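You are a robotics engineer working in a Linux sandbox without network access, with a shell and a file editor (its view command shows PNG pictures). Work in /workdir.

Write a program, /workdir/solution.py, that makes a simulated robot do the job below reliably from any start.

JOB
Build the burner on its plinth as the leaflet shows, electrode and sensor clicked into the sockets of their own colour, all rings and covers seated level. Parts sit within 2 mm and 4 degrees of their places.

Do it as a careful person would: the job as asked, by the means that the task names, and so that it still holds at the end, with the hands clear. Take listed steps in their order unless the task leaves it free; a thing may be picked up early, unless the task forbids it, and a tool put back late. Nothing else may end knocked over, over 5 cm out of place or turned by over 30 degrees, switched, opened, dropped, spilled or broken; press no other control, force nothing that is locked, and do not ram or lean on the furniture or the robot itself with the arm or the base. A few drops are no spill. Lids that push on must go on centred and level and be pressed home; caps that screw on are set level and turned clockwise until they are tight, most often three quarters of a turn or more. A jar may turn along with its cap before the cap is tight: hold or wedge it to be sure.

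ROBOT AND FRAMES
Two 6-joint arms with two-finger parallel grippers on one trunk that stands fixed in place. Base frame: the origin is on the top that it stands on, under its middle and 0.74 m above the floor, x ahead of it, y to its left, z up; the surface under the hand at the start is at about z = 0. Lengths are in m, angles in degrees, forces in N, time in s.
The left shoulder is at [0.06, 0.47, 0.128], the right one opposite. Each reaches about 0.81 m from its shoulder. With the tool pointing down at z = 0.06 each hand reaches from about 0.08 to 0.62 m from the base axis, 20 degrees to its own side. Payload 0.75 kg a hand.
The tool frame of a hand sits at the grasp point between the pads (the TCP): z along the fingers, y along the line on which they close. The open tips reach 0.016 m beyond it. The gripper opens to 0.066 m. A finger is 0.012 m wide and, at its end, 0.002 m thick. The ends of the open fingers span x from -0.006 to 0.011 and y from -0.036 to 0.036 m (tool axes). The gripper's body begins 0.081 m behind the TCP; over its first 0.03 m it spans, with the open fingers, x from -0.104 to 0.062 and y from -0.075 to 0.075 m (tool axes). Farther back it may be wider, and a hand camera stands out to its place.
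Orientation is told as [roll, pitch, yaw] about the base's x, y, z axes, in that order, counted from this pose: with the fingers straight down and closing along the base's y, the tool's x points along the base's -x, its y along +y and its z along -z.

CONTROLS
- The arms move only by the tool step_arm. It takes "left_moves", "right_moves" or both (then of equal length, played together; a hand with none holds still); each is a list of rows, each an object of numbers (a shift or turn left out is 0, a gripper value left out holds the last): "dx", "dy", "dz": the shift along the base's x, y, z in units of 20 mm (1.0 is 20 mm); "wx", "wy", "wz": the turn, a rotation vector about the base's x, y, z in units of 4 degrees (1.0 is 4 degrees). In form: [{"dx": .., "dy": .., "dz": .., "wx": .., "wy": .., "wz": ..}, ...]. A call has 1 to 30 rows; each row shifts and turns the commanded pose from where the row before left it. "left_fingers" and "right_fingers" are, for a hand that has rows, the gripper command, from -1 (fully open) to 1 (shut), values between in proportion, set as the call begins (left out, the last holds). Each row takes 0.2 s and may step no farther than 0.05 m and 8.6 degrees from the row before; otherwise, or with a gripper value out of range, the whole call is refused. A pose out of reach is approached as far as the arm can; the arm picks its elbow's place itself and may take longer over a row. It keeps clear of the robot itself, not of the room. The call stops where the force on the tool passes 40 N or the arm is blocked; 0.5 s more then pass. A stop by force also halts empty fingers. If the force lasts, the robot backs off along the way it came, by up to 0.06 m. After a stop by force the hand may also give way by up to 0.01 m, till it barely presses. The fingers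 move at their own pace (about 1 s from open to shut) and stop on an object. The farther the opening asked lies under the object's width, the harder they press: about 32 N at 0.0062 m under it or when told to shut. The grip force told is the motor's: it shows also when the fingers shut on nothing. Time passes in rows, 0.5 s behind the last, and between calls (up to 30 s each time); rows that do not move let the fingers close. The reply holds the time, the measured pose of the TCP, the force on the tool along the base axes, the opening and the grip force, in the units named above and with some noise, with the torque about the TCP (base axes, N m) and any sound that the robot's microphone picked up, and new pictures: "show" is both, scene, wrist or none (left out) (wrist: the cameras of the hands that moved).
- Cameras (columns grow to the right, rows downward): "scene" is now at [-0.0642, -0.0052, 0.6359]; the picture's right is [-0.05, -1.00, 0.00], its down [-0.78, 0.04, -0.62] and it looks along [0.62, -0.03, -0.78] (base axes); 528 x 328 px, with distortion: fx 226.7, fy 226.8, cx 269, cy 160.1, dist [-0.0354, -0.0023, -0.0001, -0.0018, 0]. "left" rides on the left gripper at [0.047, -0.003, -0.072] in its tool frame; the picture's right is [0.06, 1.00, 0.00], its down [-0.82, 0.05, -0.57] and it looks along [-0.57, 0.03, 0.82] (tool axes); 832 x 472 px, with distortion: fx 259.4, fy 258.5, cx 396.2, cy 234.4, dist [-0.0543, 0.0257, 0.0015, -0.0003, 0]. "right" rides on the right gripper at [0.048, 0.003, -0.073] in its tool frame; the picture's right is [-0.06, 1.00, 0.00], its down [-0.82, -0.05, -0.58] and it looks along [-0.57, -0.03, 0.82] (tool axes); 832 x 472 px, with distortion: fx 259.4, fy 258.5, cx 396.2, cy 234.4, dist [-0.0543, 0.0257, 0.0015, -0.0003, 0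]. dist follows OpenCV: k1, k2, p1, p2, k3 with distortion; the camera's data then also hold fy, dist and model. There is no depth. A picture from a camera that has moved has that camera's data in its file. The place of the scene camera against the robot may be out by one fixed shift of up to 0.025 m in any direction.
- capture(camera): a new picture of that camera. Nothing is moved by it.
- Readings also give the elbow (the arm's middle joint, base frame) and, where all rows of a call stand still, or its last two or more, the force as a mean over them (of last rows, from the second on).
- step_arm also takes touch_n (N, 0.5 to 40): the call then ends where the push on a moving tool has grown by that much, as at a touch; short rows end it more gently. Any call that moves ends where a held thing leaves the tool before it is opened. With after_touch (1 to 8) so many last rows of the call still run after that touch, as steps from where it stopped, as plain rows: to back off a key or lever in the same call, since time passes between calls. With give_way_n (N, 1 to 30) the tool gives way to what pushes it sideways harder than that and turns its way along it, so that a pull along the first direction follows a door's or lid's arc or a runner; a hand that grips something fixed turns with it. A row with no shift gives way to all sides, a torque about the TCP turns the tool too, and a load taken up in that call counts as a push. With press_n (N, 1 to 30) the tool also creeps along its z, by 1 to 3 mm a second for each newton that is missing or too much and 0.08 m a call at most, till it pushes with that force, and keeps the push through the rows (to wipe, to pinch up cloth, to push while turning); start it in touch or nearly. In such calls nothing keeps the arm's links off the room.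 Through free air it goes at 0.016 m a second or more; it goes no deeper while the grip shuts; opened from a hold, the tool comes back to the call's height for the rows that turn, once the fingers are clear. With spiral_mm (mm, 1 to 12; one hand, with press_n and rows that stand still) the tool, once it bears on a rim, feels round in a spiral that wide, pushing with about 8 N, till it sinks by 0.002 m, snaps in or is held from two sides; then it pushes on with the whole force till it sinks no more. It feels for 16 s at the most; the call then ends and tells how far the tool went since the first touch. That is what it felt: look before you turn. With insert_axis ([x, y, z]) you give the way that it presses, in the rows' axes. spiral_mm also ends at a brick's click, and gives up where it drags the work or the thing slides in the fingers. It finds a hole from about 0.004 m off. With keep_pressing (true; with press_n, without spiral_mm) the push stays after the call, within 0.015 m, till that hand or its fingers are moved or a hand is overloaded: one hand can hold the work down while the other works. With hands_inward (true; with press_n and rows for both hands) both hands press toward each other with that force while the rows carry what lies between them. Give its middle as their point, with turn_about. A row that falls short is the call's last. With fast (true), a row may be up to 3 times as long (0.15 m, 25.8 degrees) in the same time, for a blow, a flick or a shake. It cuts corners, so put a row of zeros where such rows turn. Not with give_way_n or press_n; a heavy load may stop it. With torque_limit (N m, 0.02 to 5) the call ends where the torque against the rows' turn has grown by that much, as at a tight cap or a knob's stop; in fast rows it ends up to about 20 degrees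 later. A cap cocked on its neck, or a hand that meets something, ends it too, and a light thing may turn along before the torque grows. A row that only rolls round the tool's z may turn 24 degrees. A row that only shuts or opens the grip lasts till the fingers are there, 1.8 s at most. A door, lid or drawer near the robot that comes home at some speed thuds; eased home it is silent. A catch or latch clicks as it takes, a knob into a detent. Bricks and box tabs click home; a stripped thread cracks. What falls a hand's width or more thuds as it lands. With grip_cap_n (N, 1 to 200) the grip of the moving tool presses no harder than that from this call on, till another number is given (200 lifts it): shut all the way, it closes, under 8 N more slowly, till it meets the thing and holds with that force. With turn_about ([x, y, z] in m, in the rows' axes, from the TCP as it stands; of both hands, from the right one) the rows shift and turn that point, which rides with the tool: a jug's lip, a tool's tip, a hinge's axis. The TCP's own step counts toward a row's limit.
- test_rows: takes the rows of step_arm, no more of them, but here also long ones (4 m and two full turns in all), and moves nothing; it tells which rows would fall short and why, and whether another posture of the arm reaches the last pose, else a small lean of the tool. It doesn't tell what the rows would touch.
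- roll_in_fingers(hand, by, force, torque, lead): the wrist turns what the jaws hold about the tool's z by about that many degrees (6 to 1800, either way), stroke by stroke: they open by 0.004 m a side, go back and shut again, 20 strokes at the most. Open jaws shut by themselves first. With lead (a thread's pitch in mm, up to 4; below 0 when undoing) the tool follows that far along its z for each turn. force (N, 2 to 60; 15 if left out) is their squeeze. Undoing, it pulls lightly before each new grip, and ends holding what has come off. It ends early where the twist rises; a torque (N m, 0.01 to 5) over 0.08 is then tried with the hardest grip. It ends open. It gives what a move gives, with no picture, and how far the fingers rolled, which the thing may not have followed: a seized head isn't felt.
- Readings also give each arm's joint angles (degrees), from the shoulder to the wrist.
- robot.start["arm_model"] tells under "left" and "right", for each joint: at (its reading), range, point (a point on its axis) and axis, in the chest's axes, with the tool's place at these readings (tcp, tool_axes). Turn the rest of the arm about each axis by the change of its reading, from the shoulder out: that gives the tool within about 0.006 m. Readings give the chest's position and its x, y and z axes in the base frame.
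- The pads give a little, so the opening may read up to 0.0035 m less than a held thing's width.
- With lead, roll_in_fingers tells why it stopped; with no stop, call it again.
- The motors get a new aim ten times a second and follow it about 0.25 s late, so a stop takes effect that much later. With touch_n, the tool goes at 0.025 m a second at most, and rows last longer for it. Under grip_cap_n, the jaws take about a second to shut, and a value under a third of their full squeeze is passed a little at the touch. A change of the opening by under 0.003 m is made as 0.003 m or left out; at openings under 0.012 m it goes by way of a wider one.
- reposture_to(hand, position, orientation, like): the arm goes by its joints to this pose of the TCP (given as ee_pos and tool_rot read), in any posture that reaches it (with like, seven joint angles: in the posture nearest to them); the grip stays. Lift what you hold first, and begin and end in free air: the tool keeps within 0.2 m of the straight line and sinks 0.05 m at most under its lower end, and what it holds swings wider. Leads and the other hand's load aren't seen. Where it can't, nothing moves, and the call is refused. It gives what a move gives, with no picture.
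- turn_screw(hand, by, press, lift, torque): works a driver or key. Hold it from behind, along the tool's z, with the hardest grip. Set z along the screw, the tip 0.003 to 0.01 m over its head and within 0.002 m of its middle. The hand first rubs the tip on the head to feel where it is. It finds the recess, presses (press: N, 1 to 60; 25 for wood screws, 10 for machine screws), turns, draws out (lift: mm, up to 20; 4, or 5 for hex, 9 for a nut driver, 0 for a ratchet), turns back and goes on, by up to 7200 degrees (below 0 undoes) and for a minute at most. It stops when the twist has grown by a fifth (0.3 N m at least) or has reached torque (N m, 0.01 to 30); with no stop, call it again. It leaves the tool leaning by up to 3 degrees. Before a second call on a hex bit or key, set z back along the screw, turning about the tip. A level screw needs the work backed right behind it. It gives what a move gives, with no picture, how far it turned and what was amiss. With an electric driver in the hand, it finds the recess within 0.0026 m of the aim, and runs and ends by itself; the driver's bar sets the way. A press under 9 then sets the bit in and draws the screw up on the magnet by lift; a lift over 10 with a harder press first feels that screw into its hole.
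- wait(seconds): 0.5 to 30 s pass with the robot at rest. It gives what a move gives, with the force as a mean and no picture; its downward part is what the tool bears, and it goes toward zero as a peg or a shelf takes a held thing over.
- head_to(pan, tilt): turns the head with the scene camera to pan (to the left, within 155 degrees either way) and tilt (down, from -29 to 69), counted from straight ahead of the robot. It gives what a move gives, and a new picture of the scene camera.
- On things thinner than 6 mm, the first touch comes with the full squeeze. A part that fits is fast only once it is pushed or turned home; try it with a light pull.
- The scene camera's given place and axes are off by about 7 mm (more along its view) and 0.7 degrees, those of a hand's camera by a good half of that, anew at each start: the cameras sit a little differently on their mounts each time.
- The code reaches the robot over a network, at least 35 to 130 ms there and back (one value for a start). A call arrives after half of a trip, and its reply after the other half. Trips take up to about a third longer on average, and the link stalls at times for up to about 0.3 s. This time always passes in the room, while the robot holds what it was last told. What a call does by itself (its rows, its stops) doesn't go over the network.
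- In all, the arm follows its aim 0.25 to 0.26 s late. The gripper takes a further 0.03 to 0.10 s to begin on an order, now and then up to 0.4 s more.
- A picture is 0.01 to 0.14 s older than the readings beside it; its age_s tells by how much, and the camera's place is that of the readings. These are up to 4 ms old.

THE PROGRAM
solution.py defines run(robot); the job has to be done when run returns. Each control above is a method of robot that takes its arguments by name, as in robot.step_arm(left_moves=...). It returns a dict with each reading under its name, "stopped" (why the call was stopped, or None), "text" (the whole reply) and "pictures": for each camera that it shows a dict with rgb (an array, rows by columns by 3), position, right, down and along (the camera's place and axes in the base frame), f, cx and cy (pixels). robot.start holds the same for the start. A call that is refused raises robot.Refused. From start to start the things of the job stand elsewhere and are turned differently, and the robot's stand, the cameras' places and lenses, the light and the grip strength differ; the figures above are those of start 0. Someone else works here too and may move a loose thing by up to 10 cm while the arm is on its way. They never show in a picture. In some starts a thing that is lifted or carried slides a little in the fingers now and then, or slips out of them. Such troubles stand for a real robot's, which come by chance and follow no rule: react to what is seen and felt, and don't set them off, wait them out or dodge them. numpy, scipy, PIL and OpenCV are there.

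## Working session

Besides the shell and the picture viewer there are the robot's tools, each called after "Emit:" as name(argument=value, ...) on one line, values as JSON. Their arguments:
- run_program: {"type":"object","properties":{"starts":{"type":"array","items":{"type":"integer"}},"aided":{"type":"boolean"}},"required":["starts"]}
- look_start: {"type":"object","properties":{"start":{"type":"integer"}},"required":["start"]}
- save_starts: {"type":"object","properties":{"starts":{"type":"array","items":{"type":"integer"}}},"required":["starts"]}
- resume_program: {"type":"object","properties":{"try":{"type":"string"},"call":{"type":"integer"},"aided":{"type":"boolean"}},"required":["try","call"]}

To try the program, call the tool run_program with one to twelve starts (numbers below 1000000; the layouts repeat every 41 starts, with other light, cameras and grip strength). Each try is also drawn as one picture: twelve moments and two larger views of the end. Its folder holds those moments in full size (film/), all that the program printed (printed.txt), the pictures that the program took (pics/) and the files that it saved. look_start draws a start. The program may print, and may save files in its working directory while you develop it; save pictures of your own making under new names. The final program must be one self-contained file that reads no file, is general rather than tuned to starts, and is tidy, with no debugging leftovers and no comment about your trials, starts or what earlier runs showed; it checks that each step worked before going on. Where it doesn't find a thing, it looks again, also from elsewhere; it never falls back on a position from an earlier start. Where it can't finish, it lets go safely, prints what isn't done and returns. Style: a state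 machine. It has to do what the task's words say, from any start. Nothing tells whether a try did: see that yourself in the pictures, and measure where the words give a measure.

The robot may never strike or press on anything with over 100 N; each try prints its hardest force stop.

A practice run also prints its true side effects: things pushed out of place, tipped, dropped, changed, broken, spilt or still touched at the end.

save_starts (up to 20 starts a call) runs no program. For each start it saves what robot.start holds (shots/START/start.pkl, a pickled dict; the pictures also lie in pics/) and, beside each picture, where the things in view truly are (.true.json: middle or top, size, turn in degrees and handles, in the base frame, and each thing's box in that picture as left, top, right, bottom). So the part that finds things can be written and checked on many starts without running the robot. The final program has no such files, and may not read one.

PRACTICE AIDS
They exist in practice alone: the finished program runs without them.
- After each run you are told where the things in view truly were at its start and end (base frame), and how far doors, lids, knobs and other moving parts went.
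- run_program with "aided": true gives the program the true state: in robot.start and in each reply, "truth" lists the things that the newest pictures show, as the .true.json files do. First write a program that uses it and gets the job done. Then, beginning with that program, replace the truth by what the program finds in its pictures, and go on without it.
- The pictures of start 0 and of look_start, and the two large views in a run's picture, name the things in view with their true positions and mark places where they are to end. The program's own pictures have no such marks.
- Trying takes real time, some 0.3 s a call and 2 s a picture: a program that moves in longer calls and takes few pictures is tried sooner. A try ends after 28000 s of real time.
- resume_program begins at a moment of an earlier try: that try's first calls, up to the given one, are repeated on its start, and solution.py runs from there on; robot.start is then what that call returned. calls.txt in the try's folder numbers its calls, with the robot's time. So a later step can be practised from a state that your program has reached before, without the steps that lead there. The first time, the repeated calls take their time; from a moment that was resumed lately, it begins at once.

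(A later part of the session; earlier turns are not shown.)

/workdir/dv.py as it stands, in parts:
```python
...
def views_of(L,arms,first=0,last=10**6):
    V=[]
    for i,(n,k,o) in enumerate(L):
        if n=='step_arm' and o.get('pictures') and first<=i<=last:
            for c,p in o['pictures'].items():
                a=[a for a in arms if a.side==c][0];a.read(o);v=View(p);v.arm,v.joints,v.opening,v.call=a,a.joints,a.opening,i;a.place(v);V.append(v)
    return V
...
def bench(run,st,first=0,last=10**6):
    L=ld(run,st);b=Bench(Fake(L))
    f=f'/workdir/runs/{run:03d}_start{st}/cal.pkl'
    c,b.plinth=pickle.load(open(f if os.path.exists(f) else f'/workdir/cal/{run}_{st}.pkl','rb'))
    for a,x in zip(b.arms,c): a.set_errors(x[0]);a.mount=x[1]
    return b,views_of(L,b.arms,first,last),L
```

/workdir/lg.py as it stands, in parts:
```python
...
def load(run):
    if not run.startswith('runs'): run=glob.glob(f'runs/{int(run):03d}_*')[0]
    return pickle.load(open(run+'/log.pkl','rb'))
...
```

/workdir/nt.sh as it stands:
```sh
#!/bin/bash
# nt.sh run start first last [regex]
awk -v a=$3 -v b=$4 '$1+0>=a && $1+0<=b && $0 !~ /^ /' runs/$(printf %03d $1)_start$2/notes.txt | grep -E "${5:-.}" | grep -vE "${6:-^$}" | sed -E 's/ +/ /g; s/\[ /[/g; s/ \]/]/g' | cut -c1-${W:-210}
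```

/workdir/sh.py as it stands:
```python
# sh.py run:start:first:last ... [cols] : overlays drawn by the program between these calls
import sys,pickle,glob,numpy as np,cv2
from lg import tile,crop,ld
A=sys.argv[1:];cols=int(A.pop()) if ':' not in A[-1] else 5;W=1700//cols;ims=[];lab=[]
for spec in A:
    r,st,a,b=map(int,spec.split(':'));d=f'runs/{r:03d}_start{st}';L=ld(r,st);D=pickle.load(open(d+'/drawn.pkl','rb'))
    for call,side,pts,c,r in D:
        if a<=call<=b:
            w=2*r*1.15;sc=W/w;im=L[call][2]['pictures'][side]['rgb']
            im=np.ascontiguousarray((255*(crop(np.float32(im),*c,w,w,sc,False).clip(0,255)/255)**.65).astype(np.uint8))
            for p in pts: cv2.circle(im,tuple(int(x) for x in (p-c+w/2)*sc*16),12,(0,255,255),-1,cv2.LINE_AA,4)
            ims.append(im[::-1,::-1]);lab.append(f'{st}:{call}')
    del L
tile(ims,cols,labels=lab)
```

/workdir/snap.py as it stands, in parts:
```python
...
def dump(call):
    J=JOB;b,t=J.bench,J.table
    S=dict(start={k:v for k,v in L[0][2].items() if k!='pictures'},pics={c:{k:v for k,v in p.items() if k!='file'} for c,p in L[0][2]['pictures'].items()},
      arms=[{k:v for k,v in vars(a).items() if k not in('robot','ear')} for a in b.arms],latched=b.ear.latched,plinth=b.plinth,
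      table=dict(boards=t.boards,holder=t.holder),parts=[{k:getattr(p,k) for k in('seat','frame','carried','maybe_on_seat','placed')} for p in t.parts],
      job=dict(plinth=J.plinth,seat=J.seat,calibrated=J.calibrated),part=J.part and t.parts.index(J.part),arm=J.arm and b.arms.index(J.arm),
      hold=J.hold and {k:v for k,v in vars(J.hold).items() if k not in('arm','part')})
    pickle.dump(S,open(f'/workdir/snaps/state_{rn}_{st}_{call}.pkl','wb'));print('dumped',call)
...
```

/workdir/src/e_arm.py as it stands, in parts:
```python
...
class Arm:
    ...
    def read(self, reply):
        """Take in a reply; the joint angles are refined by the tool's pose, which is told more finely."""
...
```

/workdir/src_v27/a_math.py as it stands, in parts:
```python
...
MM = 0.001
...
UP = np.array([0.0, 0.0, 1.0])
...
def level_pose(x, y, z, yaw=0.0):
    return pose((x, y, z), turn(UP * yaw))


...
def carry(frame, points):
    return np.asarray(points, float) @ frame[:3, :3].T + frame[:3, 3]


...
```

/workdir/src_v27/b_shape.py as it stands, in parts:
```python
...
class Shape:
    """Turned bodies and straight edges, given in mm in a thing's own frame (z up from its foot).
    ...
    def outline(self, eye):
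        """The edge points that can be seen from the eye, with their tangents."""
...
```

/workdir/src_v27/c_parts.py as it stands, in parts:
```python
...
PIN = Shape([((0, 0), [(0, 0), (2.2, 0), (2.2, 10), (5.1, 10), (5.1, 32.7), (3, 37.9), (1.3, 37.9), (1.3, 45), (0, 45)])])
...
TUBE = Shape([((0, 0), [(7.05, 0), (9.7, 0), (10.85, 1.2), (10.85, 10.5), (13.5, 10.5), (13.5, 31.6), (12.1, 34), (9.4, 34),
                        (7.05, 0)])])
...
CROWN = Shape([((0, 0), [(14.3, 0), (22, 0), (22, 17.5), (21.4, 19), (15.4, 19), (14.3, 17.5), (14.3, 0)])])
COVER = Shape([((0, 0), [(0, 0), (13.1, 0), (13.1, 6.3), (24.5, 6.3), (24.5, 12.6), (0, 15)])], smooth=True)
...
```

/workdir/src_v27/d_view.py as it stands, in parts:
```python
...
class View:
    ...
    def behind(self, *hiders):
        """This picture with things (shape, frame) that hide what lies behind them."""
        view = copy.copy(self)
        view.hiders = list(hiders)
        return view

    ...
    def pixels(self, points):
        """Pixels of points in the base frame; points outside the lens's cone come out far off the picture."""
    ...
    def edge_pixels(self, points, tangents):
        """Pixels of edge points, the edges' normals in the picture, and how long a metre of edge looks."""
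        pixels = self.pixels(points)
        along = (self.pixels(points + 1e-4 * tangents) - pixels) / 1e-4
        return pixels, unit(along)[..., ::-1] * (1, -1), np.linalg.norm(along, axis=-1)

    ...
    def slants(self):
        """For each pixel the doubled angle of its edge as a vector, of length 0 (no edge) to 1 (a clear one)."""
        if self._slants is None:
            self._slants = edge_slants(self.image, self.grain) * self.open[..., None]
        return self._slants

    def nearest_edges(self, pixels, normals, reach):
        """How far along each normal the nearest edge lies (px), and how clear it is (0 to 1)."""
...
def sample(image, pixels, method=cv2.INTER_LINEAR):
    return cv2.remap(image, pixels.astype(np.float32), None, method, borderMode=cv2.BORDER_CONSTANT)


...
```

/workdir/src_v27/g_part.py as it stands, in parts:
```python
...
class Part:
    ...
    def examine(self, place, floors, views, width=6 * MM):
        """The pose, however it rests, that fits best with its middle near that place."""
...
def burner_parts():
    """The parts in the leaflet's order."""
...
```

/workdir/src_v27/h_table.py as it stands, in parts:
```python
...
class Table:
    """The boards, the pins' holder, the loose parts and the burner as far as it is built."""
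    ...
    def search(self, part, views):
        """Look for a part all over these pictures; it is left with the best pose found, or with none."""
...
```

```bash
cd /workdir && W=200 ./nt.sh 27 143 196 650 "inspect [0-9]|SETBACK|reach|hover|last look|search mix|plans" | head -80; W=200 ./nt.sh 27 184 200 262 "inspect [0-9]|SETBACK|reach|hover|last look|search mix|plans"
```

```text
201 299.5 inspect 0.33 [0.98 0.3] [0.316 -1.559 -2.164] [0.22 0.099 0.013] 93.2
201 299.5 plans [(21.0, 'left', 60, 41), (23.0, 'left', 60, 41), (40.3, 'left', 55, 41), (47.7, 'left', 55, 41)]
202 299.5 allows left hand would fall short: row 3, 4, 5, 6, 7, 8 (row 3: the arm would meet the robot's body; short by 0.005 m and 5.0 degrees; no clear posture reaches the last pose from here; it do
203 299.5 allows left hand would fall short: row 7 (row 7: the arm would meet the robot's body; short by 0.015 m and 0.0 degrees; another posture of the arm reaches the last pose)
204 299.5 allows left hand would fall short: row 4, 5, 7 (row 4: the arm would meet the robot's body; short by 0.009 m and 8.0 degrees; no clear posture reaches the last pose from here; it does with t
205 299.5 allows left hand would fall short: row 4, 5, 7 (row 4: the arm would meet the robot's body; short by 0.009 m and 8.0 degrees; no clear posture reaches the last pose from here; it does with t
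211 319.0 last look 0.25 0.27 [0.65 0.37] [-0.3 3.2 0.][-0. -0. 0.22]
218 326.1 hover 3.3 4 drag 2.0
218 326.1 reach [1.4 -1. -3.3][0.29 -0.02 0.04]
225 334.7 hover 0.9 4 drag 2.0
225 334.7 reach [2.6 1.1 -0.9][0.08 -0.28 0.19]
227 337.9 reach [-1.8 2.5 -7.4][0.85 0.05 -0.]
234 345.6 hover 1.1 4 drag 1.79
234 345.6 reach [2.6 0.2 -1.1][0.15 -0.3 0.28]
235 347.2 SETBACK the fingers do not get round it
264 380.4 search mixing tube 0.39 (array([0.22 , 0.083, 0.015]), 90)
264 380.4 plans [(13.6, 'left', 60, 41), (14.2, 'left', 60, 41), (21.7, 'left', 55, 41), (22.3, 'right', 60, 36)]
267 412.6 allows left hand would fall short: row 13, 14, 15 (row 13: the arm would meet the robot's body; short by 0.011 m and 2.0 degrees; no clear posture reaches the last pose from here; it does wi
273 419.8 inspect 0.32 [0.98 0.29] [0.661 -0.474 -1.886] [0.22 0.1 0.013] 89.8
273 419.8 SETBACK it is not where it was seen
302 451.1 search mixing tube 0.27 (array([0.527, -0.153, 0.015]), 98)
302 451.1 plans [(45.2, 'right', 60, 41), (45.9, 'right', 60, 41), (47.9, 'right', 45, 41), (48.3, 'right', 45, 41)]
308 488.1 inspect 0.19 [0.72 0.24] [11.461 -5.16 4.072] [0.546 -0.174 0.019] 89.6
308 488.1 SETBACK it is not where it was seen
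337 520.5 search mixing tube 0.26 (array([0.237, -0.603, 0.032]), 83)
337 520.5 plans [(3.2, 'right', 35, 41), (3.8, 'right', 40, 41), (4.5, 'right', 35, 41), (5.2, 'right', 45, 41)]
343 559.4 inspect 0.26 [0.84 0.17] [-1.668 -4.61 -9.612] [0.23 -0.591 0.021] 83.4
343 559.4 SETBACK it is not where it was seen
372 589.6 search mixing tube 0.29 (array([0.525, 0.131, 0.017]), 4)
372 589.6 plans [(3.3, 'left', 24, 41), (3.4, 'left', 18, 41), (4.2, 'left', 24, 41), (4.2, 'left', 30, 41)]
380 629.8 inspect 0.24 [0.86 0.25] [9.42 -3.187 -2.912] [0.53 0.144 0.014] 91.1
380 629.8 SETBACK it is not where it was seen
409 661.6 search mixing tube 0.39 (array([0.22 , 0.083, 0.015]), 90)
409 661.6 plans [(12.6, 'left', 60, 41), (13.9, 'left', 60, 41), (20.1, 'left', 55, 41), (20.5, 'left', 55, 41)]
412 693.9 allows left hand would fall short: row 13, 14, 15 (row 13: the arm would meet the robot's body; short by 0.011 m and 2.0 degrees; no clear posture reaches the last pose from here; it does wi
418 701.1 inspect 0.27 [0.97 0.3] [0.751 -0.343 -1.806] [0.22 0.1 0.013] 90.9
418 701.1 SETBACK it is not where it was seen
447 733.3 search mixing tube 0.27 (array([0.16 , -0.604, 0.03]), 89)
447 733.3 plans [(10.5, 'right', 50, 41), (10.9, 'right', 55, 41), (11.3, 'right', 45, 41), (11.6, 'right', 45, 41)]
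448 733.3 allows right hand would fall short: row 16, 17, 18, 19, 20 (row 16: the arm would meet the robot's body; short by 0.019 m and 3.0 degrees; no clear posture reaches the last pose from here; i
454 771.4 inspect 0.13 [0.82 0.43] [1.489 2.5 2.679] [0.162 -0.601 0.015] 1.8
454 771.4 SETBACK it is not where it was seen
455 773.5 !! None ["right hand out of reach, approached as far as the arm can: row 5 (row 5: the arm would meet the robot's body; short by 0.004 m and 1.0 degrees)"]
483 802.9 search mixing tube 0.25 (array([0.238, -0.615, 0.024]), 98)
483 802.9 plans [(9.4, 'right', 60, 41), (11.1, 'right', 60, 41), (12.3, 'right', 55, 41), (12.5, 'right', 55, 41)]
489 841.5 inspect 0.31 [0.82 0.12] [-3.836 9.094 0.109] [0.24 -0.622 0.026] 94.4
489 841.5 plans [(16.1, 'right', 60, 41), (17.4, 'right', 60, 41), (25.7, 'right', 55, 41), (27.4, 'right', 55, 41)]
490 841.5 allows right hand would fall short: row 22 (row 22: the arm would meet the robot's body; short by 0.028 m and 0.0 degrees; no clear posture reaches the last pose from here; it does with the 
491 841.5 allows right hand would fall short: row 22 (row 22: the arm would meet the robot's body; short by 0.026 m and 0.0 degrees; no clear posture reaches the last pose from here; it does with the 
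492 841.5 allows right hand would fall short: row 20, 21 (row 20: the arm would meet the robot's body; short by 0.015 m and 0.0 degrees; no clear posture reaches the last pose from here; it does with 
493 841.5 allows right hand would fall short: row 20, 21 (row 20: the arm would meet the robot's body; short by 0.017 m and 0.0 degrees; no clear posture reaches the last pose from here; it does with 
494 841.5 allows right hand would fall short: row 16, 17 (row 16: the arm would meet the robot's body; short by 0.007 m and 0.0 degrees; another posture of the arm reaches the last pose)
499 855.8 last look 0.13 0.14 [0.71 0.13] [-0.2 -3. 0.][-0. -0. -0.34]
499 855.8 SETBACK it was moved
528 888.5 search mixing tube 0.22 (array([0.191, -0.703, 0.03]), 90)
528 888.5 plans [(11.6, 'right', 55, 41), (11.7, 'right', 50, 41), (12.5, 'right', 50, 41), (12.9, 'right', 60, 41)]
529 888.5 allows right hand would fall short: row 14, 15, 16, 17, 18 (row 14: the arm would meet the robot's body; short by 0.013 m and 2.0 degrees; no clear posture reaches the last pose from here; i
533 923.2 allows right hand would fall short: row 8 (row 8: the arm would meet the robot's body; short by 0.006 m and 3.0 degrees; no clear posture reaches the last pose from here; it does with the to
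536 926.1 inspect 0.07 [0.89 -0.03] [3.698 -10.842 -5.594] [0.207 -0.726 0.024] 89.2
536 926.1 SETBACK it is not where it was seen
565 958.3 search mixing tube 0.25 (array([0.24 , -0.609, 0.029]), 88)
565 958.3 plans [(13.8, 'right', 55, 41), (14.2, 'right', 55, 41), (14.9, 'right', 60, 41), (15.0, 'right', 60, 41)]
571 996.9 inspect 0.22 [0.8 0.08] [0.931 3.965 -3.824] [0.246 -0.621 0.026] 93.1
571 996.9 SETBACK it is not where it was seen
600 1027.7 search mixing tube 0.37 (array([0.219, 0.083, 0.015]), 90)
600 1027.7 plans [(12.9, 'left', 60, 41), (14.1, 'left', 60, 41), (21.1, 'left', 55, 41), (21.3, 'left', 55, 41)]
603 1059.6 allows left hand would fall short: row 13, 14, 15 (row 13: the arm would meet the robot's body; short by 0.013 m and 2.0 degrees; no clear posture reaches the last pose from here; it does w
609 1066.7 inspect 0.36 [0.97 0.28] [0.834 -1.136 -2.342] [0.22 0.099 0.014] 93.8
609 1066.7 plans [(22.8, 'left', 60, 41), (25.7, 'left', 60, 41), (47.2, 'left', 55, 41), (51.4, 'left', 55, 41)]
610 1066.7 allows left hand would fall short: row 4, 5 (row 4: the arm would meet the robot's body; short by 0.006 m and 7.0 degrees; no clear posture reaches the last pose from here; it does with the
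611 1066.7 allows left hand would fall short: row 7 (row 7: the arm would meet the robot's body; short by 0.016 m and 0.0 degrees; another posture of the arm reaches the last pose)
612 1066.7 allows left hand would fall short: row 4, 5, 6 (row 4: the arm would meet the robot's body; short by 0.004 m and 5.0 degrees; no clear posture reaches the last pose from here; it does with 
613 1066.7 allows left hand would fall short: row 4, 5, 7 (row 4: the arm would meet the robot's body; short by 0.007 m and 8.0 degrees; no clear posture reaches the last pose from here; it does with 
614 1066.7 allows left hand would fall short: row 2, 3, 4, 5, 6, 7, 8 (row 2: the arm would meet the robot's body; short by 0.002 m and 3.0 degrees; no clear posture reaches the last pose from here; i
615 1066.7 allows left hand would fall short: row 2, 3, 4, 5, 6, 7, 8 (row 2: the arm would meet the robot's body; short by 0.002 m and 3.0 degrees; no clear posture reaches the last pose from here; i
616 1066.7 allows left hand would fall short: row 3, 4, 5, 6, 7, 8, 9, 10 (row 3: the arm would meet the robot's body; short by 0.005 m and 9.0 degrees; no clear posture reaches the last pose from her
617 1066.7 allows left hand would fall short: row 3, 4, 5, 6, 7, 8, 9, 10 (row 3: the arm would meet the robot's body; short by 0.005 m and 9.0 degrees; no clear posture reaches the last pose from her
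618 1066.7 allows left hand would fall short: row 3, 4, 5, 6, 7, 8, 9, 10 (row 3: the arm would meet the robot's body; short by 0.004 m and 7.0 degrees; no clear posture reaches the last pose from her
619 1066.7 allows left hand would fall short: row 3, 4, 5, 6, 7, 8, 9, 10 (row 3: the arm would meet the robot's body; short by 0.005 m and 9.0 degrees; no clear posture reaches the last pose from her
620 1066.7 allows left hand would fall short: row 7, 8, 9, 10, 11, 12, 13, 14, 15, 16, 17, 18, 19, 20, 21, 22, 23, 24, 25, 26, 27, 28, 29 (row 7: the arm would meet the robot's body; short by 0.001 m 
204 305.1 inspect 0.36 [0.89 0.25] [0.806 1.253 -2.914] [0.518 0.136 -0.001] 1.8
204 305.1 plans [(3.0, 'left', 24, 41), (3.6, 'left', 30, 41), (3.8, 'left', 18, 41), (4.4, 'left', 30, 41)]
209 313.4 last look 0.32 0.32 [0.56 0.32] [0.4 0.9 3.9][0.86 0.24 -0.02]
214 318.9 hover 0.5 3 drag 1.52
214 318.9 reach [-0.1 2.6 -0.5][0.29 0.17 0.2]
220 325.8 hover 0.6 4 drag 1.9
220 325.8 reach [-1.4 -2. -0.6][0.17 0.17 0.05]
222 329.2 hover 1.2 0 drag 1.9
222 329.2 reach [0.9 -3. -1.2][-0.03 0.34 -0.21]
224 332.3 reach [-1. 3.2 -6.5][0.75 0.69 0.21]
225 333.9 SETBACK the fingers do not get round it
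254 368.0 search mixing tube 0.42 (array([0.22 , 0.083, 0.015]), 90)
254 368.0 plans [(13.4, 'left', 60, 41), (14.3, 'left', 60, 41), (22.1, 'left', 55, 41), (22.8, 'right', 60, 41)]
257 399.2 allows left hand would fall short: row 13, 14, 15 (row 13: the arm would meet the robot's body; short by 0.011 m and 2.0 degrees; no clear posture reaches the last pose from here; it does wi
```

```bash
cd /workdir && python3 sh.py 27:143:196:400 6
```

```text
(no output)
```

View /workdir/v/a.png

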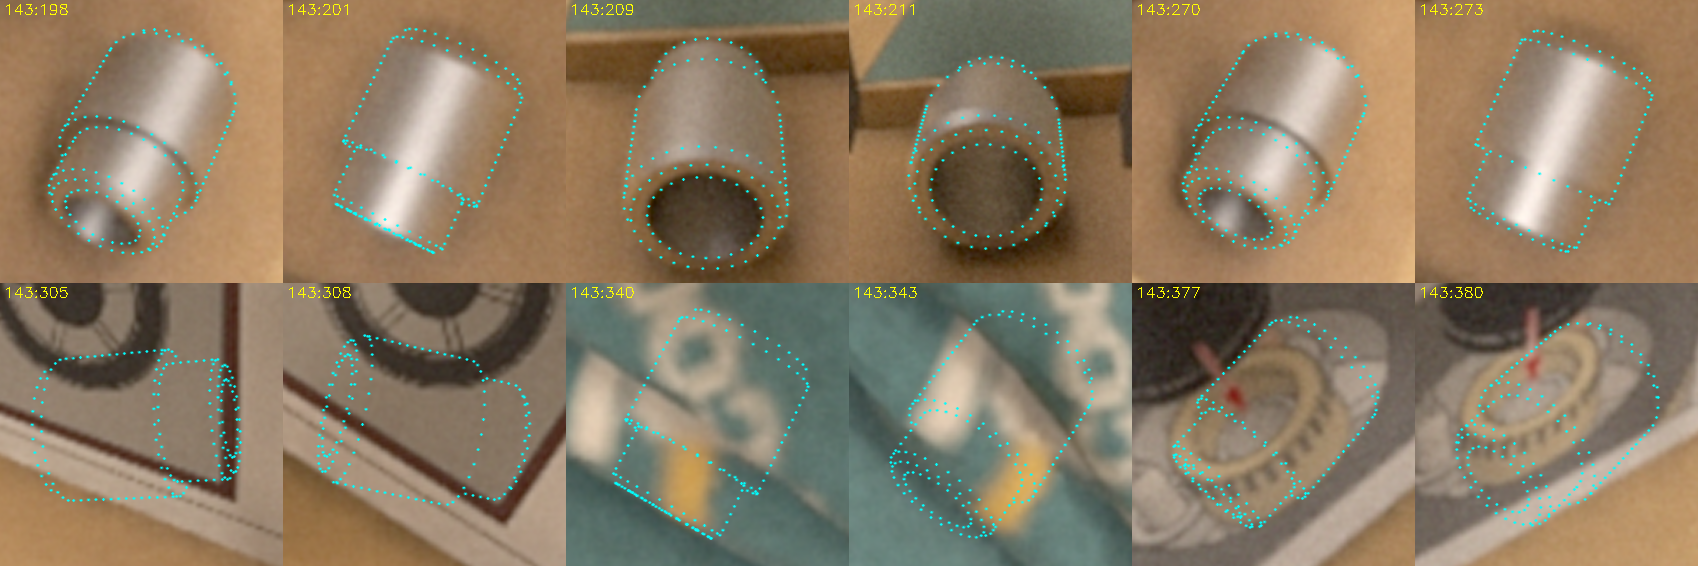

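```bash
cd /workdir && tail -n +31 dv.py; cat t34.py; grep -c "not where" runs/02[0-7]*/notes.txt | grep -v ":0"
```

```text
    def __init__(s,L): s.start=L[0][2]
def views_of(L,arms,first=0,last=10**6):
    V=[]
    for i,(n,k,o) in enumerate(L):
        if n=='step_arm' and o.get('pictures') and first<=i<=last:
            for c,p in o['pictures'].items():
                a=[a for a in arms if a.side==c][0];a.read(o);v=View(p);v.arm,v.joints,v.opening,v.call=a,a.joints,a.opening,i;a.place(v);V.append(v)
    return V
from lg import ld
def bench(run,st,first=0,last=10**6):
    L=ld(run,st);b=Bench(Fake(L))
    f=f'/workdir/runs/{run:03d}_start{st}/cal.pkl'
    c,b.plinth=pickle.load(open(f if os.path.exists(f) else f'/workdir/cal/{run}_{st}.pkl','rb'))
    for a,x in zip(b.arms,c): a.set_errors(x[0]);a.mount=x[1]
    return b,views_of(L,b.arms,first,last),L
# search regression: t34.py run:start ...
from dv import *
import dv,re
for a in sys.argv[1:]:
    rn,st=map(int,a.split(':'))
    N=open(f'runs/{rn:03d}_start{st}/notes.txt').read().split('\n')
    S=[(int(l.split()[0]),l.split()[3]) for l in N if ' == ' in l]
    c0=[c for c,n in S if n=='survey'][0];c1=[c for c,n in S if n=='choose'][0]
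    b,V,L=bench(rn,st,0,c1);tb=Table(b);b.views=[v for v in V if v.call<=c0][-12:];tb.assign_sockets();V=[v for v in V if v.call>c0]
    out=[];dv.trace=lambda *a: out.append(a)
    tb.find_plinth(V);tb.find_fixtures(V);tb.search_all(V)
    T=np.array([v['centre'] for k,v in truth0(st%41).items()])
    print(st,*[f"{o[1].split()[-1]} {o[2]:.2f}/{np.linalg.norm(T-o[3][0],axis=1).min()*1e3:.0f}" if o[3] else o[1]+' NONE' for o in out if o[0]=='search'],flush=True)
    del V,b,tb
runs/020_start12/notes.txt:1
runs/021_start20/notes.txt:2
runs/021_start39/notes.txt:1
runs/022_start8/notes.txt:1
runs/023_start56/notes.txt:4
runs/023_start59/notes.txt:1
runs/027_start143/notes.txt:8
runs/027_start57/notes.txt:8
```

```bash
cd /workdir && cat > t55.py <<'E'
# dataset of inspections: views (camera frames), place, part; re-examined with the present code
from dv import *
import re
OUT=[]
for d in sys.argv[2:]:
    rn,st=map(int,re.findall(r'\d+',d));N=open(d+'/notes.txt').read().split('\n')
    if not os.path.exists(d+'/cal.pkl'): continue
    b,_,L=bench(rn,st,0,-1);tb=Table(b);P={p.name:p for p in tb.parts}
    for i,l in enumerate(N):
        if '== inspect' in l: c0=int(l.split()[0]);name=' '.join(l.split()[4:])
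        if re.search(r' inspect \d',l) and P[name].shape in (PIN,TUBE,CROWN,COVER):
            c=int(l.split()[0]);br=re.findall(r'\[(.*?)\]',l);foot=np.array(br[2].split(),float);tilt=float(l.split()[-1])
            nxt=next((x for x in N[i+1:] if 'SETBACK' in x or '== lift' in x),'')
            V=views_of(L,b.arms,c0+1,c);part=P[name]
            if not V: continue
            D=[x for x in pickle.load(open(d+'/drawn.pkl','rb')) if c0<x[0]<=c]
            # middle from the drawn centres
            A=np.zeros((3,3));B=np.zeros(3)
            if tilt>45 and len(V)==2:
                r=least_squares(lambda p:np.concatenate([v.pixels(p)-x[3] for v,x in zip(V,D)]),foot).x
                mid=r;fl=[max(0,mid[2]-part.shape.radius)]
            else: mid=foot+UP*part.shape.height/2;fl=[foot[2]]
            if part.shape is PIN and tilt<45:
                V=[v.behind((Shape([((0,0),[(0,22.5),(12.5,22.5)])]),level_pose(*foot[:2],0))) for v in V]
            s=part.examine(mid,fl,V,3*MM)
            OUT.append(dict(run=rn,st=st,c0=c0,c=c,name=name,frame=s.frame,match=s.match,old=float(l.split()[3]),good='lift' in nxt,tilt=tilt,foot=foot))
            print(rn,st,c,name,round(s.match,2),l.split()[3],'lift' in nxt,foot,tilt,flush=True)
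pickle.dump(OUT,open(sys.argv[1],'wb'))
E
(python3 t55.py snaps/ins_a.pkl runs/027_* runs/020_start12 runs/021_start20 runs/021_start39 runs/022_start8 > o1.txt 2>&1 &  python3 t55.py snaps/ins_b.pkl runs/023_* runs/025_* > o2.txt 2>&1; wait); grep -v True o1.txt o2.txt; wc -l o1.txt o2.txt
```

```text
o1.txt:27 143 201 mixing tube 0.33 0.33 False [0.22 0.1  0.01] 93.2
o1.txt:27 143 273 mixing tube 0.32 0.32 False [0.22 0.1  0.01] 89.8
o1.txt:27 143 308 mixing tube 0.2 0.19 False [ 0.55 -0.17  0.02] 89.6
o1.txt:27 143 343 mixing tube 0.25 0.26 False [ 0.23 -0.59  0.02] 83.4
o1.txt:27 143 380 mixing tube 0.25 0.24 False [0.53 0.14 0.01] 91.1
o1.txt:27 143 418 mixing tube 0.27 0.27 False [0.22 0.1  0.01] 90.9
o1.txt:27 143 454 mixing tube 0.13 0.13 False [ 0.16 -0.6   0.01] 1.8
o1.txt:27 143 489 mixing tube 0.3 0.31 False [ 0.24 -0.62  0.03] 94.4
o1.txt:27 143 536 mixing tube 0.08 0.07 False [ 0.21 -0.73  0.02] 89.2
o1.txt:27 143 571 mixing tube 0.23 0.22 False [ 0.25 -0.62  0.03] 93.1
o1.txt:27 143 609 mixing tube 0.36 0.36 False [0.22 0.1  0.01] 93.8
o1.txt:27 184 204 mixing tube 0.35 0.36 False [ 0.52  0.14 -0.  ] 1.8
o1.txt:27 57 249 flame sensor 0.25 0.25 False [ 0.4  -0.12  0.02] 90.5
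o1.txt:27 57 284 flame sensor 0.0 0.12 False [0.31 0.02 0.04] 93.7
o1.txt:27 57 318 flame sensor 0.14 0.14 False [ 0.34 -0.62  0.02] 85.5
o1.txt:27 57 355 flame sensor 0.21 0.23 False [0.37 0.07 0.01] 83.9
o1.txt:27 57 390 flame sensor 0.2 0.18 False [ 0.34 -0.37  0.02] 94.8
o1.txt:27 57 425 flame sensor 0.16 0.17 False [ 0.38 -0.39  0.02] 90.0
o1.txt:27 57 462 flame sensor 0.17 0.17 False [0.27 0.09 0.03] 88.3
o1.txt:27 57 497 flame sensor 0.05 0.04 False [ 0.39 -0.13  0.04] 86.8
o1.txt:27 57 534 flame sensor 0.34 0.37 False [ 0.34 -0.03  0.04] 89.9
o1.txt:27 57 598 flame sensor 0.21 0.21 False [ 0.34 -0.41  0.02] 90.3
o1.txt:27 58 407 brass crown 0.49 0.49 False [ 0.2  -0.37  0.01] 26.6
o1.txt:21 20 228 mixing tube 0.2 0.2 False [ 0.55 -0.16  0.01] 88.4
o1.txt:21 20 262 mixing tube 0.28 0.32 False [0.54 0.12 0.01] 87.5
o1.txt:21 20 300 mixing tube 0.22 0.21 False [ 0.33 -0.03  0.03] 3.5
o1.txt:21 39 265 mixing tube 0.07 0.06 False [0.15 0.06 0.01] 92.4
o1.txt:22 8 75 spark electrode 0.24 0.31 False [ 0.37 -0.03  0.03] 90.9
o1.txt:22 8 115 spark electrode 0.42 0.4 False [ 0.44 -0.39  0.01] 0.7
o1.txt:22 8 153 spark electrode 0.22 0.23 False [ 0.33 -0.03  0.05] 86.7
o1.txt:22 8 186 spark electrode 0.43 0.43 False [ 0.43 -0.39  0.01] 0.2
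o2.txt:23 54 221 mixing tube 0.55 0.53 False [0.22 0.09 0.01] 0.3
o2.txt:23 56 680 black cover 0.79 0.79 False [ 0.28 -0.28  0.01] 1.3
o2.txt:23 59 235 mixing tube 0.17 0.16 False [0.23 0.14 0.02] 93.8
o2.txt:23 59 588 black cover 0.79 0.79 False [ 0.18 -0.22  0.01] 30.5
o2.txt:23 65 215 mixing tube 0.59 0.59 False [0.2  0.09 0.01] 0.3
o2.txt:23 69 139 flame sensor 0.37 0.36 False [ 0.38 -0.43  0.01] 1.1
o2.txt:23 69 177 flame sensor 0.36 0.36 False [ 0.38 -0.43  0.01] 1.2
o2.txt:23 69 215 flame sensor 0.34 0.34 False [ 0.38 -0.43  0.01] 1.5
o2.txt:23 69 253 flame sensor 0.35 0.34 False [ 0.38 -0.43  0.01] 1.9
o2.txt:23 69 291 flame sensor 0.34 0.34 False [ 0.38 -0.43  0.01] 0.9
o2.txt:23 69 329 flame sensor 0.36 0.34 False [ 0.38 -0.43  0.01] 1.8
o2.txt:23 69 367 flame sensor 0.34 0.34 False [ 0.38 -0.43  0.01] 1.8
o2.txt:25 102 206 mixing tube 0.33 0.38 False [0.22 0.1  0.01] 91.9
o2.txt:25 102 278 mixing tube 0.35 0.36 False [0.22 0.1  0.01] 91.7
o2.txt:25 102 350 mixing tube 0.36 0.34 False [0.22 0.1  0.01] 88.0
o2.txt:25 102 422 mixing tube 0.36 0.36 False [0.22 0.1  0.01] 92.2
o2.txt:25 42 450 black cover 0.76 0.75 False [ 0.3  -0.2   0.01] 0.3
o2.txt:25 46 202 mixing tube 0.71 0.7 False [ 0.18  0.07 -0.  ] 0.7
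o2.txt:25 48 513 black cover 0.85 0.85 False [ 0.16 -0.21 -0.  ] 0.6
o2.txt:25 61 217 mixing tube 0.39 0.41 False [0.22 0.1  0.01] 90.9
  102 o1.txt
  140 o2.txt
  242 total
```

```bash
cd /workdir && cat > t56.py <<'E'
from dv import *
D=pickle.load(open('snaps/ins_a.pkl','rb'))+pickle.load(open('snaps/ins_b.pkl','rb'))
FALSE={(27,143):(308,343,380,454,489,536,571),(27,184):(204,),(27,57):(249,284,318,355,390,425,462,497,534,598),(21,20):(228,262,300),(21,39):(265,),(22,8):(75,153),(23,59):(235,)}
P={p.name:p for p in burner_parts()};cur=None;R=[]
def stats(shape,frame,views):
    W=[];O=[];C=[];ways=[];CH=[]
    for v in views:
        pts,tan=v.outline(shape,frame)
        if not len(pts): continue
        pts=carry(frame,pts);px,n,_=v.edge_pixels(pts,tan@frame[:3,:3].T)
        o,w=v.nearest_edges(px,n,1.5);s=sample(v.slants(),px[None]+0*o[None,:,None])[0]
        c=s[:,0]*(n[:,0]**2-n[:,1]**2)+s[:,1]*2*n[:,0]*n[:,1]
        o2,w2=v.nearest_edges(px,n[:,::-1]*(1,-1),1.5)
        W.append(w*np.exp(-(o/.7)**2));C.append(c);CH.append(w2*np.exp(-(o2/.7)**2));O.append(np.linalg.norm(s,axis=1))
    W,C,CH,O=map(np.concatenate,(W,C,CH,O))
    return W.mean(),C.mean(),CH.mean(),(W*(C/(O+1e-6)).clip(0)**2).mean(),C.sum()/O.sum()
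for d in D:
    if (d['run'],d['st'])!=cur: cur=(d['run'],d['st']);b,_,L=bench(*cur,0,-1)
    V=views_of(L,b.arms,d['c0']+1,d['c']);part=P[d['name']]
    if part.shape is PIN and d['tilt']<45: V=[v.behind((Shape([((0,0),[(0,22.5),(12.5,22.5)])]),level_pose(*d['foot'][:2],0))) for v in V]
    R.append((d['name'].split()[-1]+(' L' if d['tilt']>45 else ''),d['c'] not in FALSE.get(cur,()),cur,d['c'],np.array([d['match'],*stats(part.shape,d['frame'],V)])))
pickle.dump(R,open('snaps/ins_stats.pkl','wb'))
print('match met slant cross metdir purity')
for k in sorted({r[0] for r in R}):
    A=np.array([r[4] for r in R if r[0]==k and r[1]])
    if len(A): print(k,len(A),'min',A.min(0),'med',np.median(A,0))
for r in R:
    if not r[1]: print('FALSE',r)
E
python3 t56.py
```

```text
match met slant cross metdir purity
cover 39 min [0.62 0.59 0.83 0.02 0.57 0.96] med [0.79 0.77 0.92 0.1  0.74 0.98]
crown 37 min [0.4  0.39 0.69 0.06 0.36 0.84] med [0.5  0.49 0.8  0.11 0.45 0.94]
electrode 42 min [0.4  0.41 0.34 0.11 0.28 0.45] med [0.52 0.53 0.47 0.16 0.37 0.59]
electrode L 1 min [0.28 0.34 0.22 0.17 0.22 0.29] med [0.28 0.34 0.22 0.17 0.22 0.29]
sensor 47 min [0.32 0.33 0.41 0.11 0.22 0.54] med [0.44 0.47 0.5  0.16 0.33 0.66]
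tube 37 min [0.45 0.44 0.62 0.08 0.4  0.88] med [0.59 0.59 0.78 0.13 0.54 0.92]
tube L 14 min [0.27 0.28 0.31 0.1  0.18 0.48] med [0.36 0.35 0.41 0.12 0.25 0.6 ]
FALSE ('tube L', False, (27, 143), 308, array([0.2 , 0.22, 0.16, 0.14, 0.11, 0.25]))
FALSE ('tube L', False, (27, 143), 343, array([0.25, 0.29, 0.26, 0.14, 0.18, 0.35]))
FALSE ('tube L', False, (27, 143), 380, array([0.25, 0.25, 0.16, 0.15, 0.12, 0.25]))
FALSE ('tube', False, (27, 143), 454, array([0.13, 0.13, 0.12, 0.08, 0.07, 0.25]))
FALSE ('tube L', False, (27, 143), 489, array([0.3 , 0.24, 0.19, 0.15, 0.13, 0.28]))
FALSE ('tube L', False, (27, 143), 536, array([0.08, 0.15, 0.16, 0.1 , 0.09, 0.34]))
FALSE ('tube L', False, (27, 143), 571, array([0.23, 0.26, 0.27, 0.15, 0.16, 0.38]))
FALSE ('tube', False, (27, 184), 204, array([0.35, 0.34, 0.32, 0.26, 0.16, 0.44]))
FALSE ('sensor L', False, (27, 57), 249, array([0.25, 0.26, 0.18, 0.11, 0.2 , 0.32]))
FALSE ('sensor L', False, (27, 57), 284, array([0.  , 0.28, 0.19, 0.13, 0.16, 0.32]))
FALSE ('sensor L', False, (27, 57), 318, array([0.14, 0.16, 0.15, 0.06, 0.11, 0.38]))
FALSE ('sensor L', False, (27, 57), 355, array([0.21, 0.26, 0.22, 0.07, 0.2 , 0.38]))
FALSE ('sensor L', False, (27, 57), 390, array([0.2 , 0.19, 0.18, 0.1 , 0.12, 0.35]))
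FALSE ('sensor L', False, (27, 57), 425, array([0.16, 0.2 , 0.14, 0.05, 0.15, 0.4 ]))
FALSE ('sensor L', False, (27, 57), 462, array([0.17, 0.27, 0.21, 0.06, 0.22, 0.39]))
FALSE ('sensor L', False, (27, 57), 497, array([0.05, 0.25, 0.16, 0.08, 0.19, 0.32]))
FALSE ('sensor L', False, (27, 57), 534, array([0.34, 0.37, 0.31, 0.22, 0.18, 0.37]))
FALSE ('sensor L', False, (27, 57), 598, array([0.21, 0.22, 0.2 , 0.1 , 0.16, 0.37]))
FALSE ('tube L', False, (21, 20), 228, array([0.2 , 0.22, 0.14, 0.16, 0.11, 0.2 ]))
FALSE ('tube L', False, (21, 20), 262, array([0.28, 0.28, 0.23, 0.17, 0.15, 0.35]))
FALSE ('tube', False, (21, 20), 300, array([0.22, 0.22, 0.29, 0.12, 0.13, 0.43]))
FALSE ('tube L', False, (21, 39), 265, array([0.07, 0.07, 0.1 , 0.03, 0.05, 0.46]))
FALSE ('electrode L', False, (22, 8), 75, array([0.24, 0.24, 0.17, 0.16, 0.1 , 0.24]))
FALSE ('electrode L', False, (22, 8), 153, array([0.22, 0.21, 0.16, 0.12, 0.12, 0.27]))
FALSE ('tube L', False, (23, 59), 235, array([0.17, 0.24, 0.26, 0.05, 0.21, 0.72]))
```

```bash
cd /workdir && python3 - <<'E'
import pickle,numpy as np
np.set_printoptions(precision=2,suppress=True)
R=pickle.load(open('snaps/ins_stats.pkl','rb'))
for r in R:
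    if r[1] and (r[0].endswith('L') or r[4][5]<.53): print(r, round(r[4][0]*min(1,r[4][5]/.55)**2,2))
E
grep -E "SETBACK|== (lift|inspect)|inspect 0|grip 0 " runs/022_start8/notes.txt | head -20 | cut -c1-150
```

```text
('tube L', True, (27, 143), 201, array([0.33, 0.32, 0.31, 0.13, 0.18, 0.48])) 0.26
('tube L', True, (27, 143), 273, array([0.32, 0.33, 0.41, 0.1 , 0.23, 0.64])) 0.32
('tube L', True, (27, 143), 418, array([0.27, 0.28, 0.32, 0.1 , 0.19, 0.53])) 0.25
('tube L', True, (27, 143), 609, array([0.36, 0.35, 0.35, 0.12, 0.21, 0.53])) 0.33
('tube L', True, (27, 184), 263, array([0.46, 0.47, 0.54, 0.14, 0.37, 0.71])) 0.46
('tube L', True, (27, 225), 211, array([0.35, 0.35, 0.37, 0.11, 0.25, 0.54])) 0.33
('electrode L', True, (20, 12), 75, array([0.28, 0.34, 0.22, 0.17, 0.22, 0.29])) 0.08
('tube L', True, (21, 20), 335, array([0.42, 0.42, 0.44, 0.14, 0.32, 0.64])) 0.42
('electrode', True, (22, 8), 115, array([0.42, 0.43, 0.34, 0.13, 0.29, 0.45])) 0.29
('tube L', True, (25, 102), 206, array([0.33, 0.33, 0.41, 0.12, 0.22, 0.57])) 0.33
('tube L', True, (25, 102), 278, array([0.35, 0.34, 0.41, 0.12, 0.25, 0.57])) 0.35
('tube L', True, (25, 102), 350, array([0.36, 0.36, 0.45, 0.11, 0.26, 0.63])) 0.36
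('tube L', True, (25, 102), 422, array([0.36, 0.36, 0.45, 0.11, 0.26, 0.63])) 0.36
('tube L', True, (25, 102), 490, array([0.37, 0.37, 0.45, 0.11, 0.27, 0.63])) 0.37
('tube L', True, (25, 61), 217, array([0.39, 0.4 , 0.42, 0.13, 0.28, 0.56])) 0.39
('tube L', True, (25, 61), 289, array([0.4 , 0.41, 0.48, 0.14, 0.3 , 0.66])) 0.4
69 117.6 == inspect spark electrode
75 154.8 inspect 0.31 [0.68 0.23] [ 9.974 -4.188 -2.539] [ 0.368 -0.029  0.033] 90.9
81 172.5 SETBACK it was moved
109 210.7 == inspect spark electrode
115 248.1 inspect 0.4 [1.28 0.27] [-0.419  1.143  1.189] [ 0.436 -0.386  0.012] 0.7
120 255.3 SETBACK it was moved
147 287.2 == inspect spark electrode
153 324.7 inspect 0.23 [1.16 0.15] [-1.573  2.377  3.02 ] [ 0.328 -0.027  0.046] 86.7
153 324.7 SETBACK it is not where it was seen
180 358.7 == inspect spark electrode
186 396.2 inspect 0.43 [1.27 0.28] [0.573 0.776 1.533] [ 0.435 -0.386  0.012] 0.2
191 403.5 SETBACK it was moved
218 435.4 == inspect spark electrode
224 472.6 inspect 0.45 [1.28 0.27] [-0.384  1.05   1.406] [ 0.436 -0.386  0.012] 0.3
235 489.2 grip 0 0.0086
235 489.2 == lift spark electrode
279 540.0 grip 0 0.0013
292 553.5 == inspect flame sensor
298 563.1 inspect 0.35 [0.71 0.68] [0.12  1.322 1.203] [ 0.376 -0.386  0.011] 2.5
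307 575.1 grip 0 0.0086
```

```bash
cd /workdir && for d in runs/02[0-7]_*; do awk -v d=${d#runs/} '/ == /{st=$5" "$6} /last look/{ if ($5<0.3 || $6<0.25) print d, st, substr($0,1,100)}' $d/notes.txt; done | sed -E 's/ +/ /g'; W=200 ./nt.sh 27 143 609 645 . allows;  grep -h "SETBACK" runs/02[3-7]*/notes.txt | cut -d' ' -f4- | sort | uniq -c
```

```text
021_start20 mixing tube 267 445.1 last look 0.13 0.14 [1.48 0.31] [-0.3 2.6 -3.6][ 0.26 0.05 -0.73]
022_start8 spark electrode 81 172.5 last look 0.27 0.18 [1.49 0.15] [ 0.9 -0. -3.7][-0.01 0. 0.1 ]
022_start8 spark electrode 120 255.3 last look 0.43 0.16 [2.03 0.27] [ 0.9 0.3 -1.6][ 0.17 -0.16 0. ]
022_start8 spark electrode 191 403.5 last look 0.43 0.13 [2.03 0.27] [ 0.7 0.1 -1.2][ 0.28 -0.63 0. ]
023_start49 black ring 408 538.6 last look 0.4 0.2 [0.72 0.34] [ 0.2 -0.1 0.4][ 0.01 -0.19 0. ]
023_start56 black cover 685 984.7 last look 0.34 0.0 [0.76 0.08] [ 0.2 0.1 -0.6][ 0.2 -0.28 0. ]
023_start69 flame sensor 144 232.5 last look 0.02 0.22 [1.56 0.63] [ 0.5 0.1 -0.6][ 0.26 -0.66 0.01]
023_start69 flame sensor 182 304.9 last look 0.04 0.29 [1.51 0.65] [ 0.6 0.2 -1.6][ 0.6 -0.11 0.01]
023_start69 flame sensor 220 378.2 last look 0.0 0.07 [1.64 0.65] [ 1.3 0.1 -3.2][0.32 0.07 0.01]
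023_start69 flame sensor 258 451.4 last look 0.03 0.25 [1.53 0.63] [0.1 0. 0.3][ 0.32 -0.18 0.01]
023_start69 flame sensor 296 526.4 last look 0.05 0.32 [1.49 0.62] [ 0.6 -0.1 -0.8][-0.46 -0.6 -0.01]
023_start69 flame sensor 334 601.1 last look 0.0 0.05 [1.67 0.62] [ 0.4 0.2 -1.1][0.46 0.09 0.01]
023_start69 flame sensor 372 674.5 last look 0.02 0.24 [1.55 0.64] [ 0.5 0.2 -1.8][0.69 0.13 0.02]
023_start69 flame sensor 410 749.1 last look 0.26 0.39 [1.32 0.63] [ 0.8 -0.5 -1.4][-1.29 -0.3 -0.03]
025_start102 mixing tube 428 623.0 last look 0.29 0.33 [0.92 0.31] [-0.1 3.2 -6. ][ 3.65 -0.01 1.08]
025_start102 mixing tube 495 732.3 last look 0.28 0.27 [0.92 0.3 ] [ 0.5 2.2 -4.5][-0.86 -0.01 -0.05]
025_start42 black cover 455 623.8 last look 0.36 0.02 [0.54 0.13] [-0.2 0.3 0.6][ 0.07 0.02 -0. ]
025_start48 black cover 518 688.5 last look 0.08 0.11 [0.89 0.49] [ 1.3 -3.1 4.3][-0.04 -0.18 0. ]
025_start53 black ring 376 529.8 last look 0.27 0.06 [0.44 0.29] [0.3 0.1 0. ][-0.22 -0.23 0. ]
026_start48 87 156.0 last look 0.01 0.01 [0.9 0.08] [-1.7 -0.6 -3.1][-0.03 0.46 -0.24]
027_start143 mixing tube 211 319.0 last look 0.25 0.27 [0.65 0.37] [-0.3 3.2 0. ][-0. -0. 0.22]
027_start143 mixing tube 499 855.8 last look 0.13 0.14 [0.71 0.13] [-0.2 -3. 0. ][-0. -0. -0.34]
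027_start143 mixing tube 640 1081.0 last look 0.17 0.17 [0.99 0.3 ] [ 4. 1.8 -0. ][ 0. -0. 0.4]
027_start57 flame sensor 603 1043.1 last look 0.16 0.17 [1.11 0.42] [-1.5 0.6 0. ][-0. 0. -0.85]
027_start68 brass ring 316 451.2 last look 0.29 0.28 [0.57 0.6 ] [ 0.3 -0.5 0.1][ 0.5 0.16 -0.01]
609 1066.7 inspect 0.36 [0.97 0.28] [0.834 -1.136 -2.342] [0.22 0.099 0.014] 93.8
609 1066.7 == grasp mixing tube
609 1066.7 plans [(22.8, 'left', 60, 41), (25.7, 'left', 60, 41), (47.2, 'left', 55, 41), (51.4, 'left', 55, 41)]
637 1077.5 swing left [-0.4 0.3 2.2][-0.87 0.34 -0.31] q [76. 45. 56. -16. 109. -12.]
640 1081.0 last look 0.17 0.17 [0.99 0.3] [4. 1.8 -0.][0. -0. 0.4]
640 1081.0 SETBACK it was moved
640 1081.0 == give_up mixing tube
640 1081.0 == finish mixing tube
643 1087.2 swing left [0.2 3. -4.3][1.18 1. 0.39] q [16. -33. 117. 1. 93. 17.]
     11 it does not go home
      7 it does not sit well
      1 it is not between the fingers
      3 it is not on its seat
     21 it is not where it was seen
     15 it was moved
      9 the arm was stopped on its way
     13 the fingers do not get round it
      1 the left arm could not be trued on the plinth
```

```bash
cd /workdir && for d in runs/02[3-7]_*; do awk -v d=${d#runs/} '/ == /{st=$4" "$5" "$6; s=""} / reach \[/{s=s" "substr($0,index($0,"["),index($0,"]")-index($0,"[")+1)} /get round/{print d, st, s}' $d/notes.txt; done | sed -E 's/ +/ /g'; for d in runs/02[3-7]_*; do awk -v d=${d#runs/} '/ == /{if(n)c[n]++; n=0} / reach \[/{n++} END{for(k in c) print k, c[k]}' $d/notes.txt; done | awk '{c[$1]+=$2} END{for(k in c) print k, c[k]}'
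```

```text
023_start54 grasp mixing tube [1.1 2.2 0.8] [-1.8 -3.2 0.1] [-0.3 2.4 0.3] [ 0.2 -3. -9.2]
023_start56 click flame sensor [ 1.7 -2. 3.5] [-1.7 0.5 -7. ] [-1.4 1.8 0.4] [ 1.3 -2.8 0.6]
023_start65 grasp mixing tube [ 1.8 -1. 4.5] [ -1.9 -0.2 -10.1] [1.2 3.8 0.9] [-0.9 -3. -9.3]
025_start102 grasp mixing tube [ 1.3 1.7 -3.9] [-1.2 0.6 -4.1] [ 0.7 2.6 -4. ] [ 0.8 1.8 -4.1]
025_start102 grasp mixing tube [ 2.1 2.3 -3.2] [-0.4 1. -3.6] [-0.2 2.8 -3.5] [ 1.6 1.7 -3.4]
025_start102 grasp mixing tube [ 0.8 0.7 -2.3] [-1. -0.4 -2.2] [-1. 0.3 -2.3] [-0.4 0.5 -2.1]
025_start102 grasp mixing tube [ 2.1 3.7 -5.4] [-2.1 1.4 -6.1] [ 1.1 2.4 -5.5] [ 1.2 2.2 -5.6]
025_start46 grasp mixing tube [0.3 1.1 1.9] [1.3 0.6 2.5] [0.9 1.3 2.8] [ -3. -2.9 -12.7]
025_start61 grasp mixing tube [ 2.2 2. -2.8] [-1.8 -0.4 -2.9] [-0.8 1.2 -3. ] [-1.5 -0.1 -2.8]
027_start143 grasp mixing tube [ 1.4 -1. -3.3] [ 2.6 1.1 -0.9] [-1.8 2.5 -7.4] [ 2.6 0.2 -1.1]
027_start184 grasp mixing tube [-0.1 2.6 -0.5] [-1.4 -2. -0.6] [ 0.9 -3. -1.2] [-1. 3.2 -6.5]
027_start55 grasp brass ring [ 2.1 -1.9 1.9] [-3.7 1. -0.2] [ 2.3 -1.5 0.3] [-0.6 0.2 2.1]
027_start57 grasp flame sensor [-9.6 -0.6 -1.4] [-1.6 -0.3 -9. ] [-9.2 -1.8 -1. ] [ 5.8 2.5 -5. ]
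1 271
2 68
3 26
4 20
```

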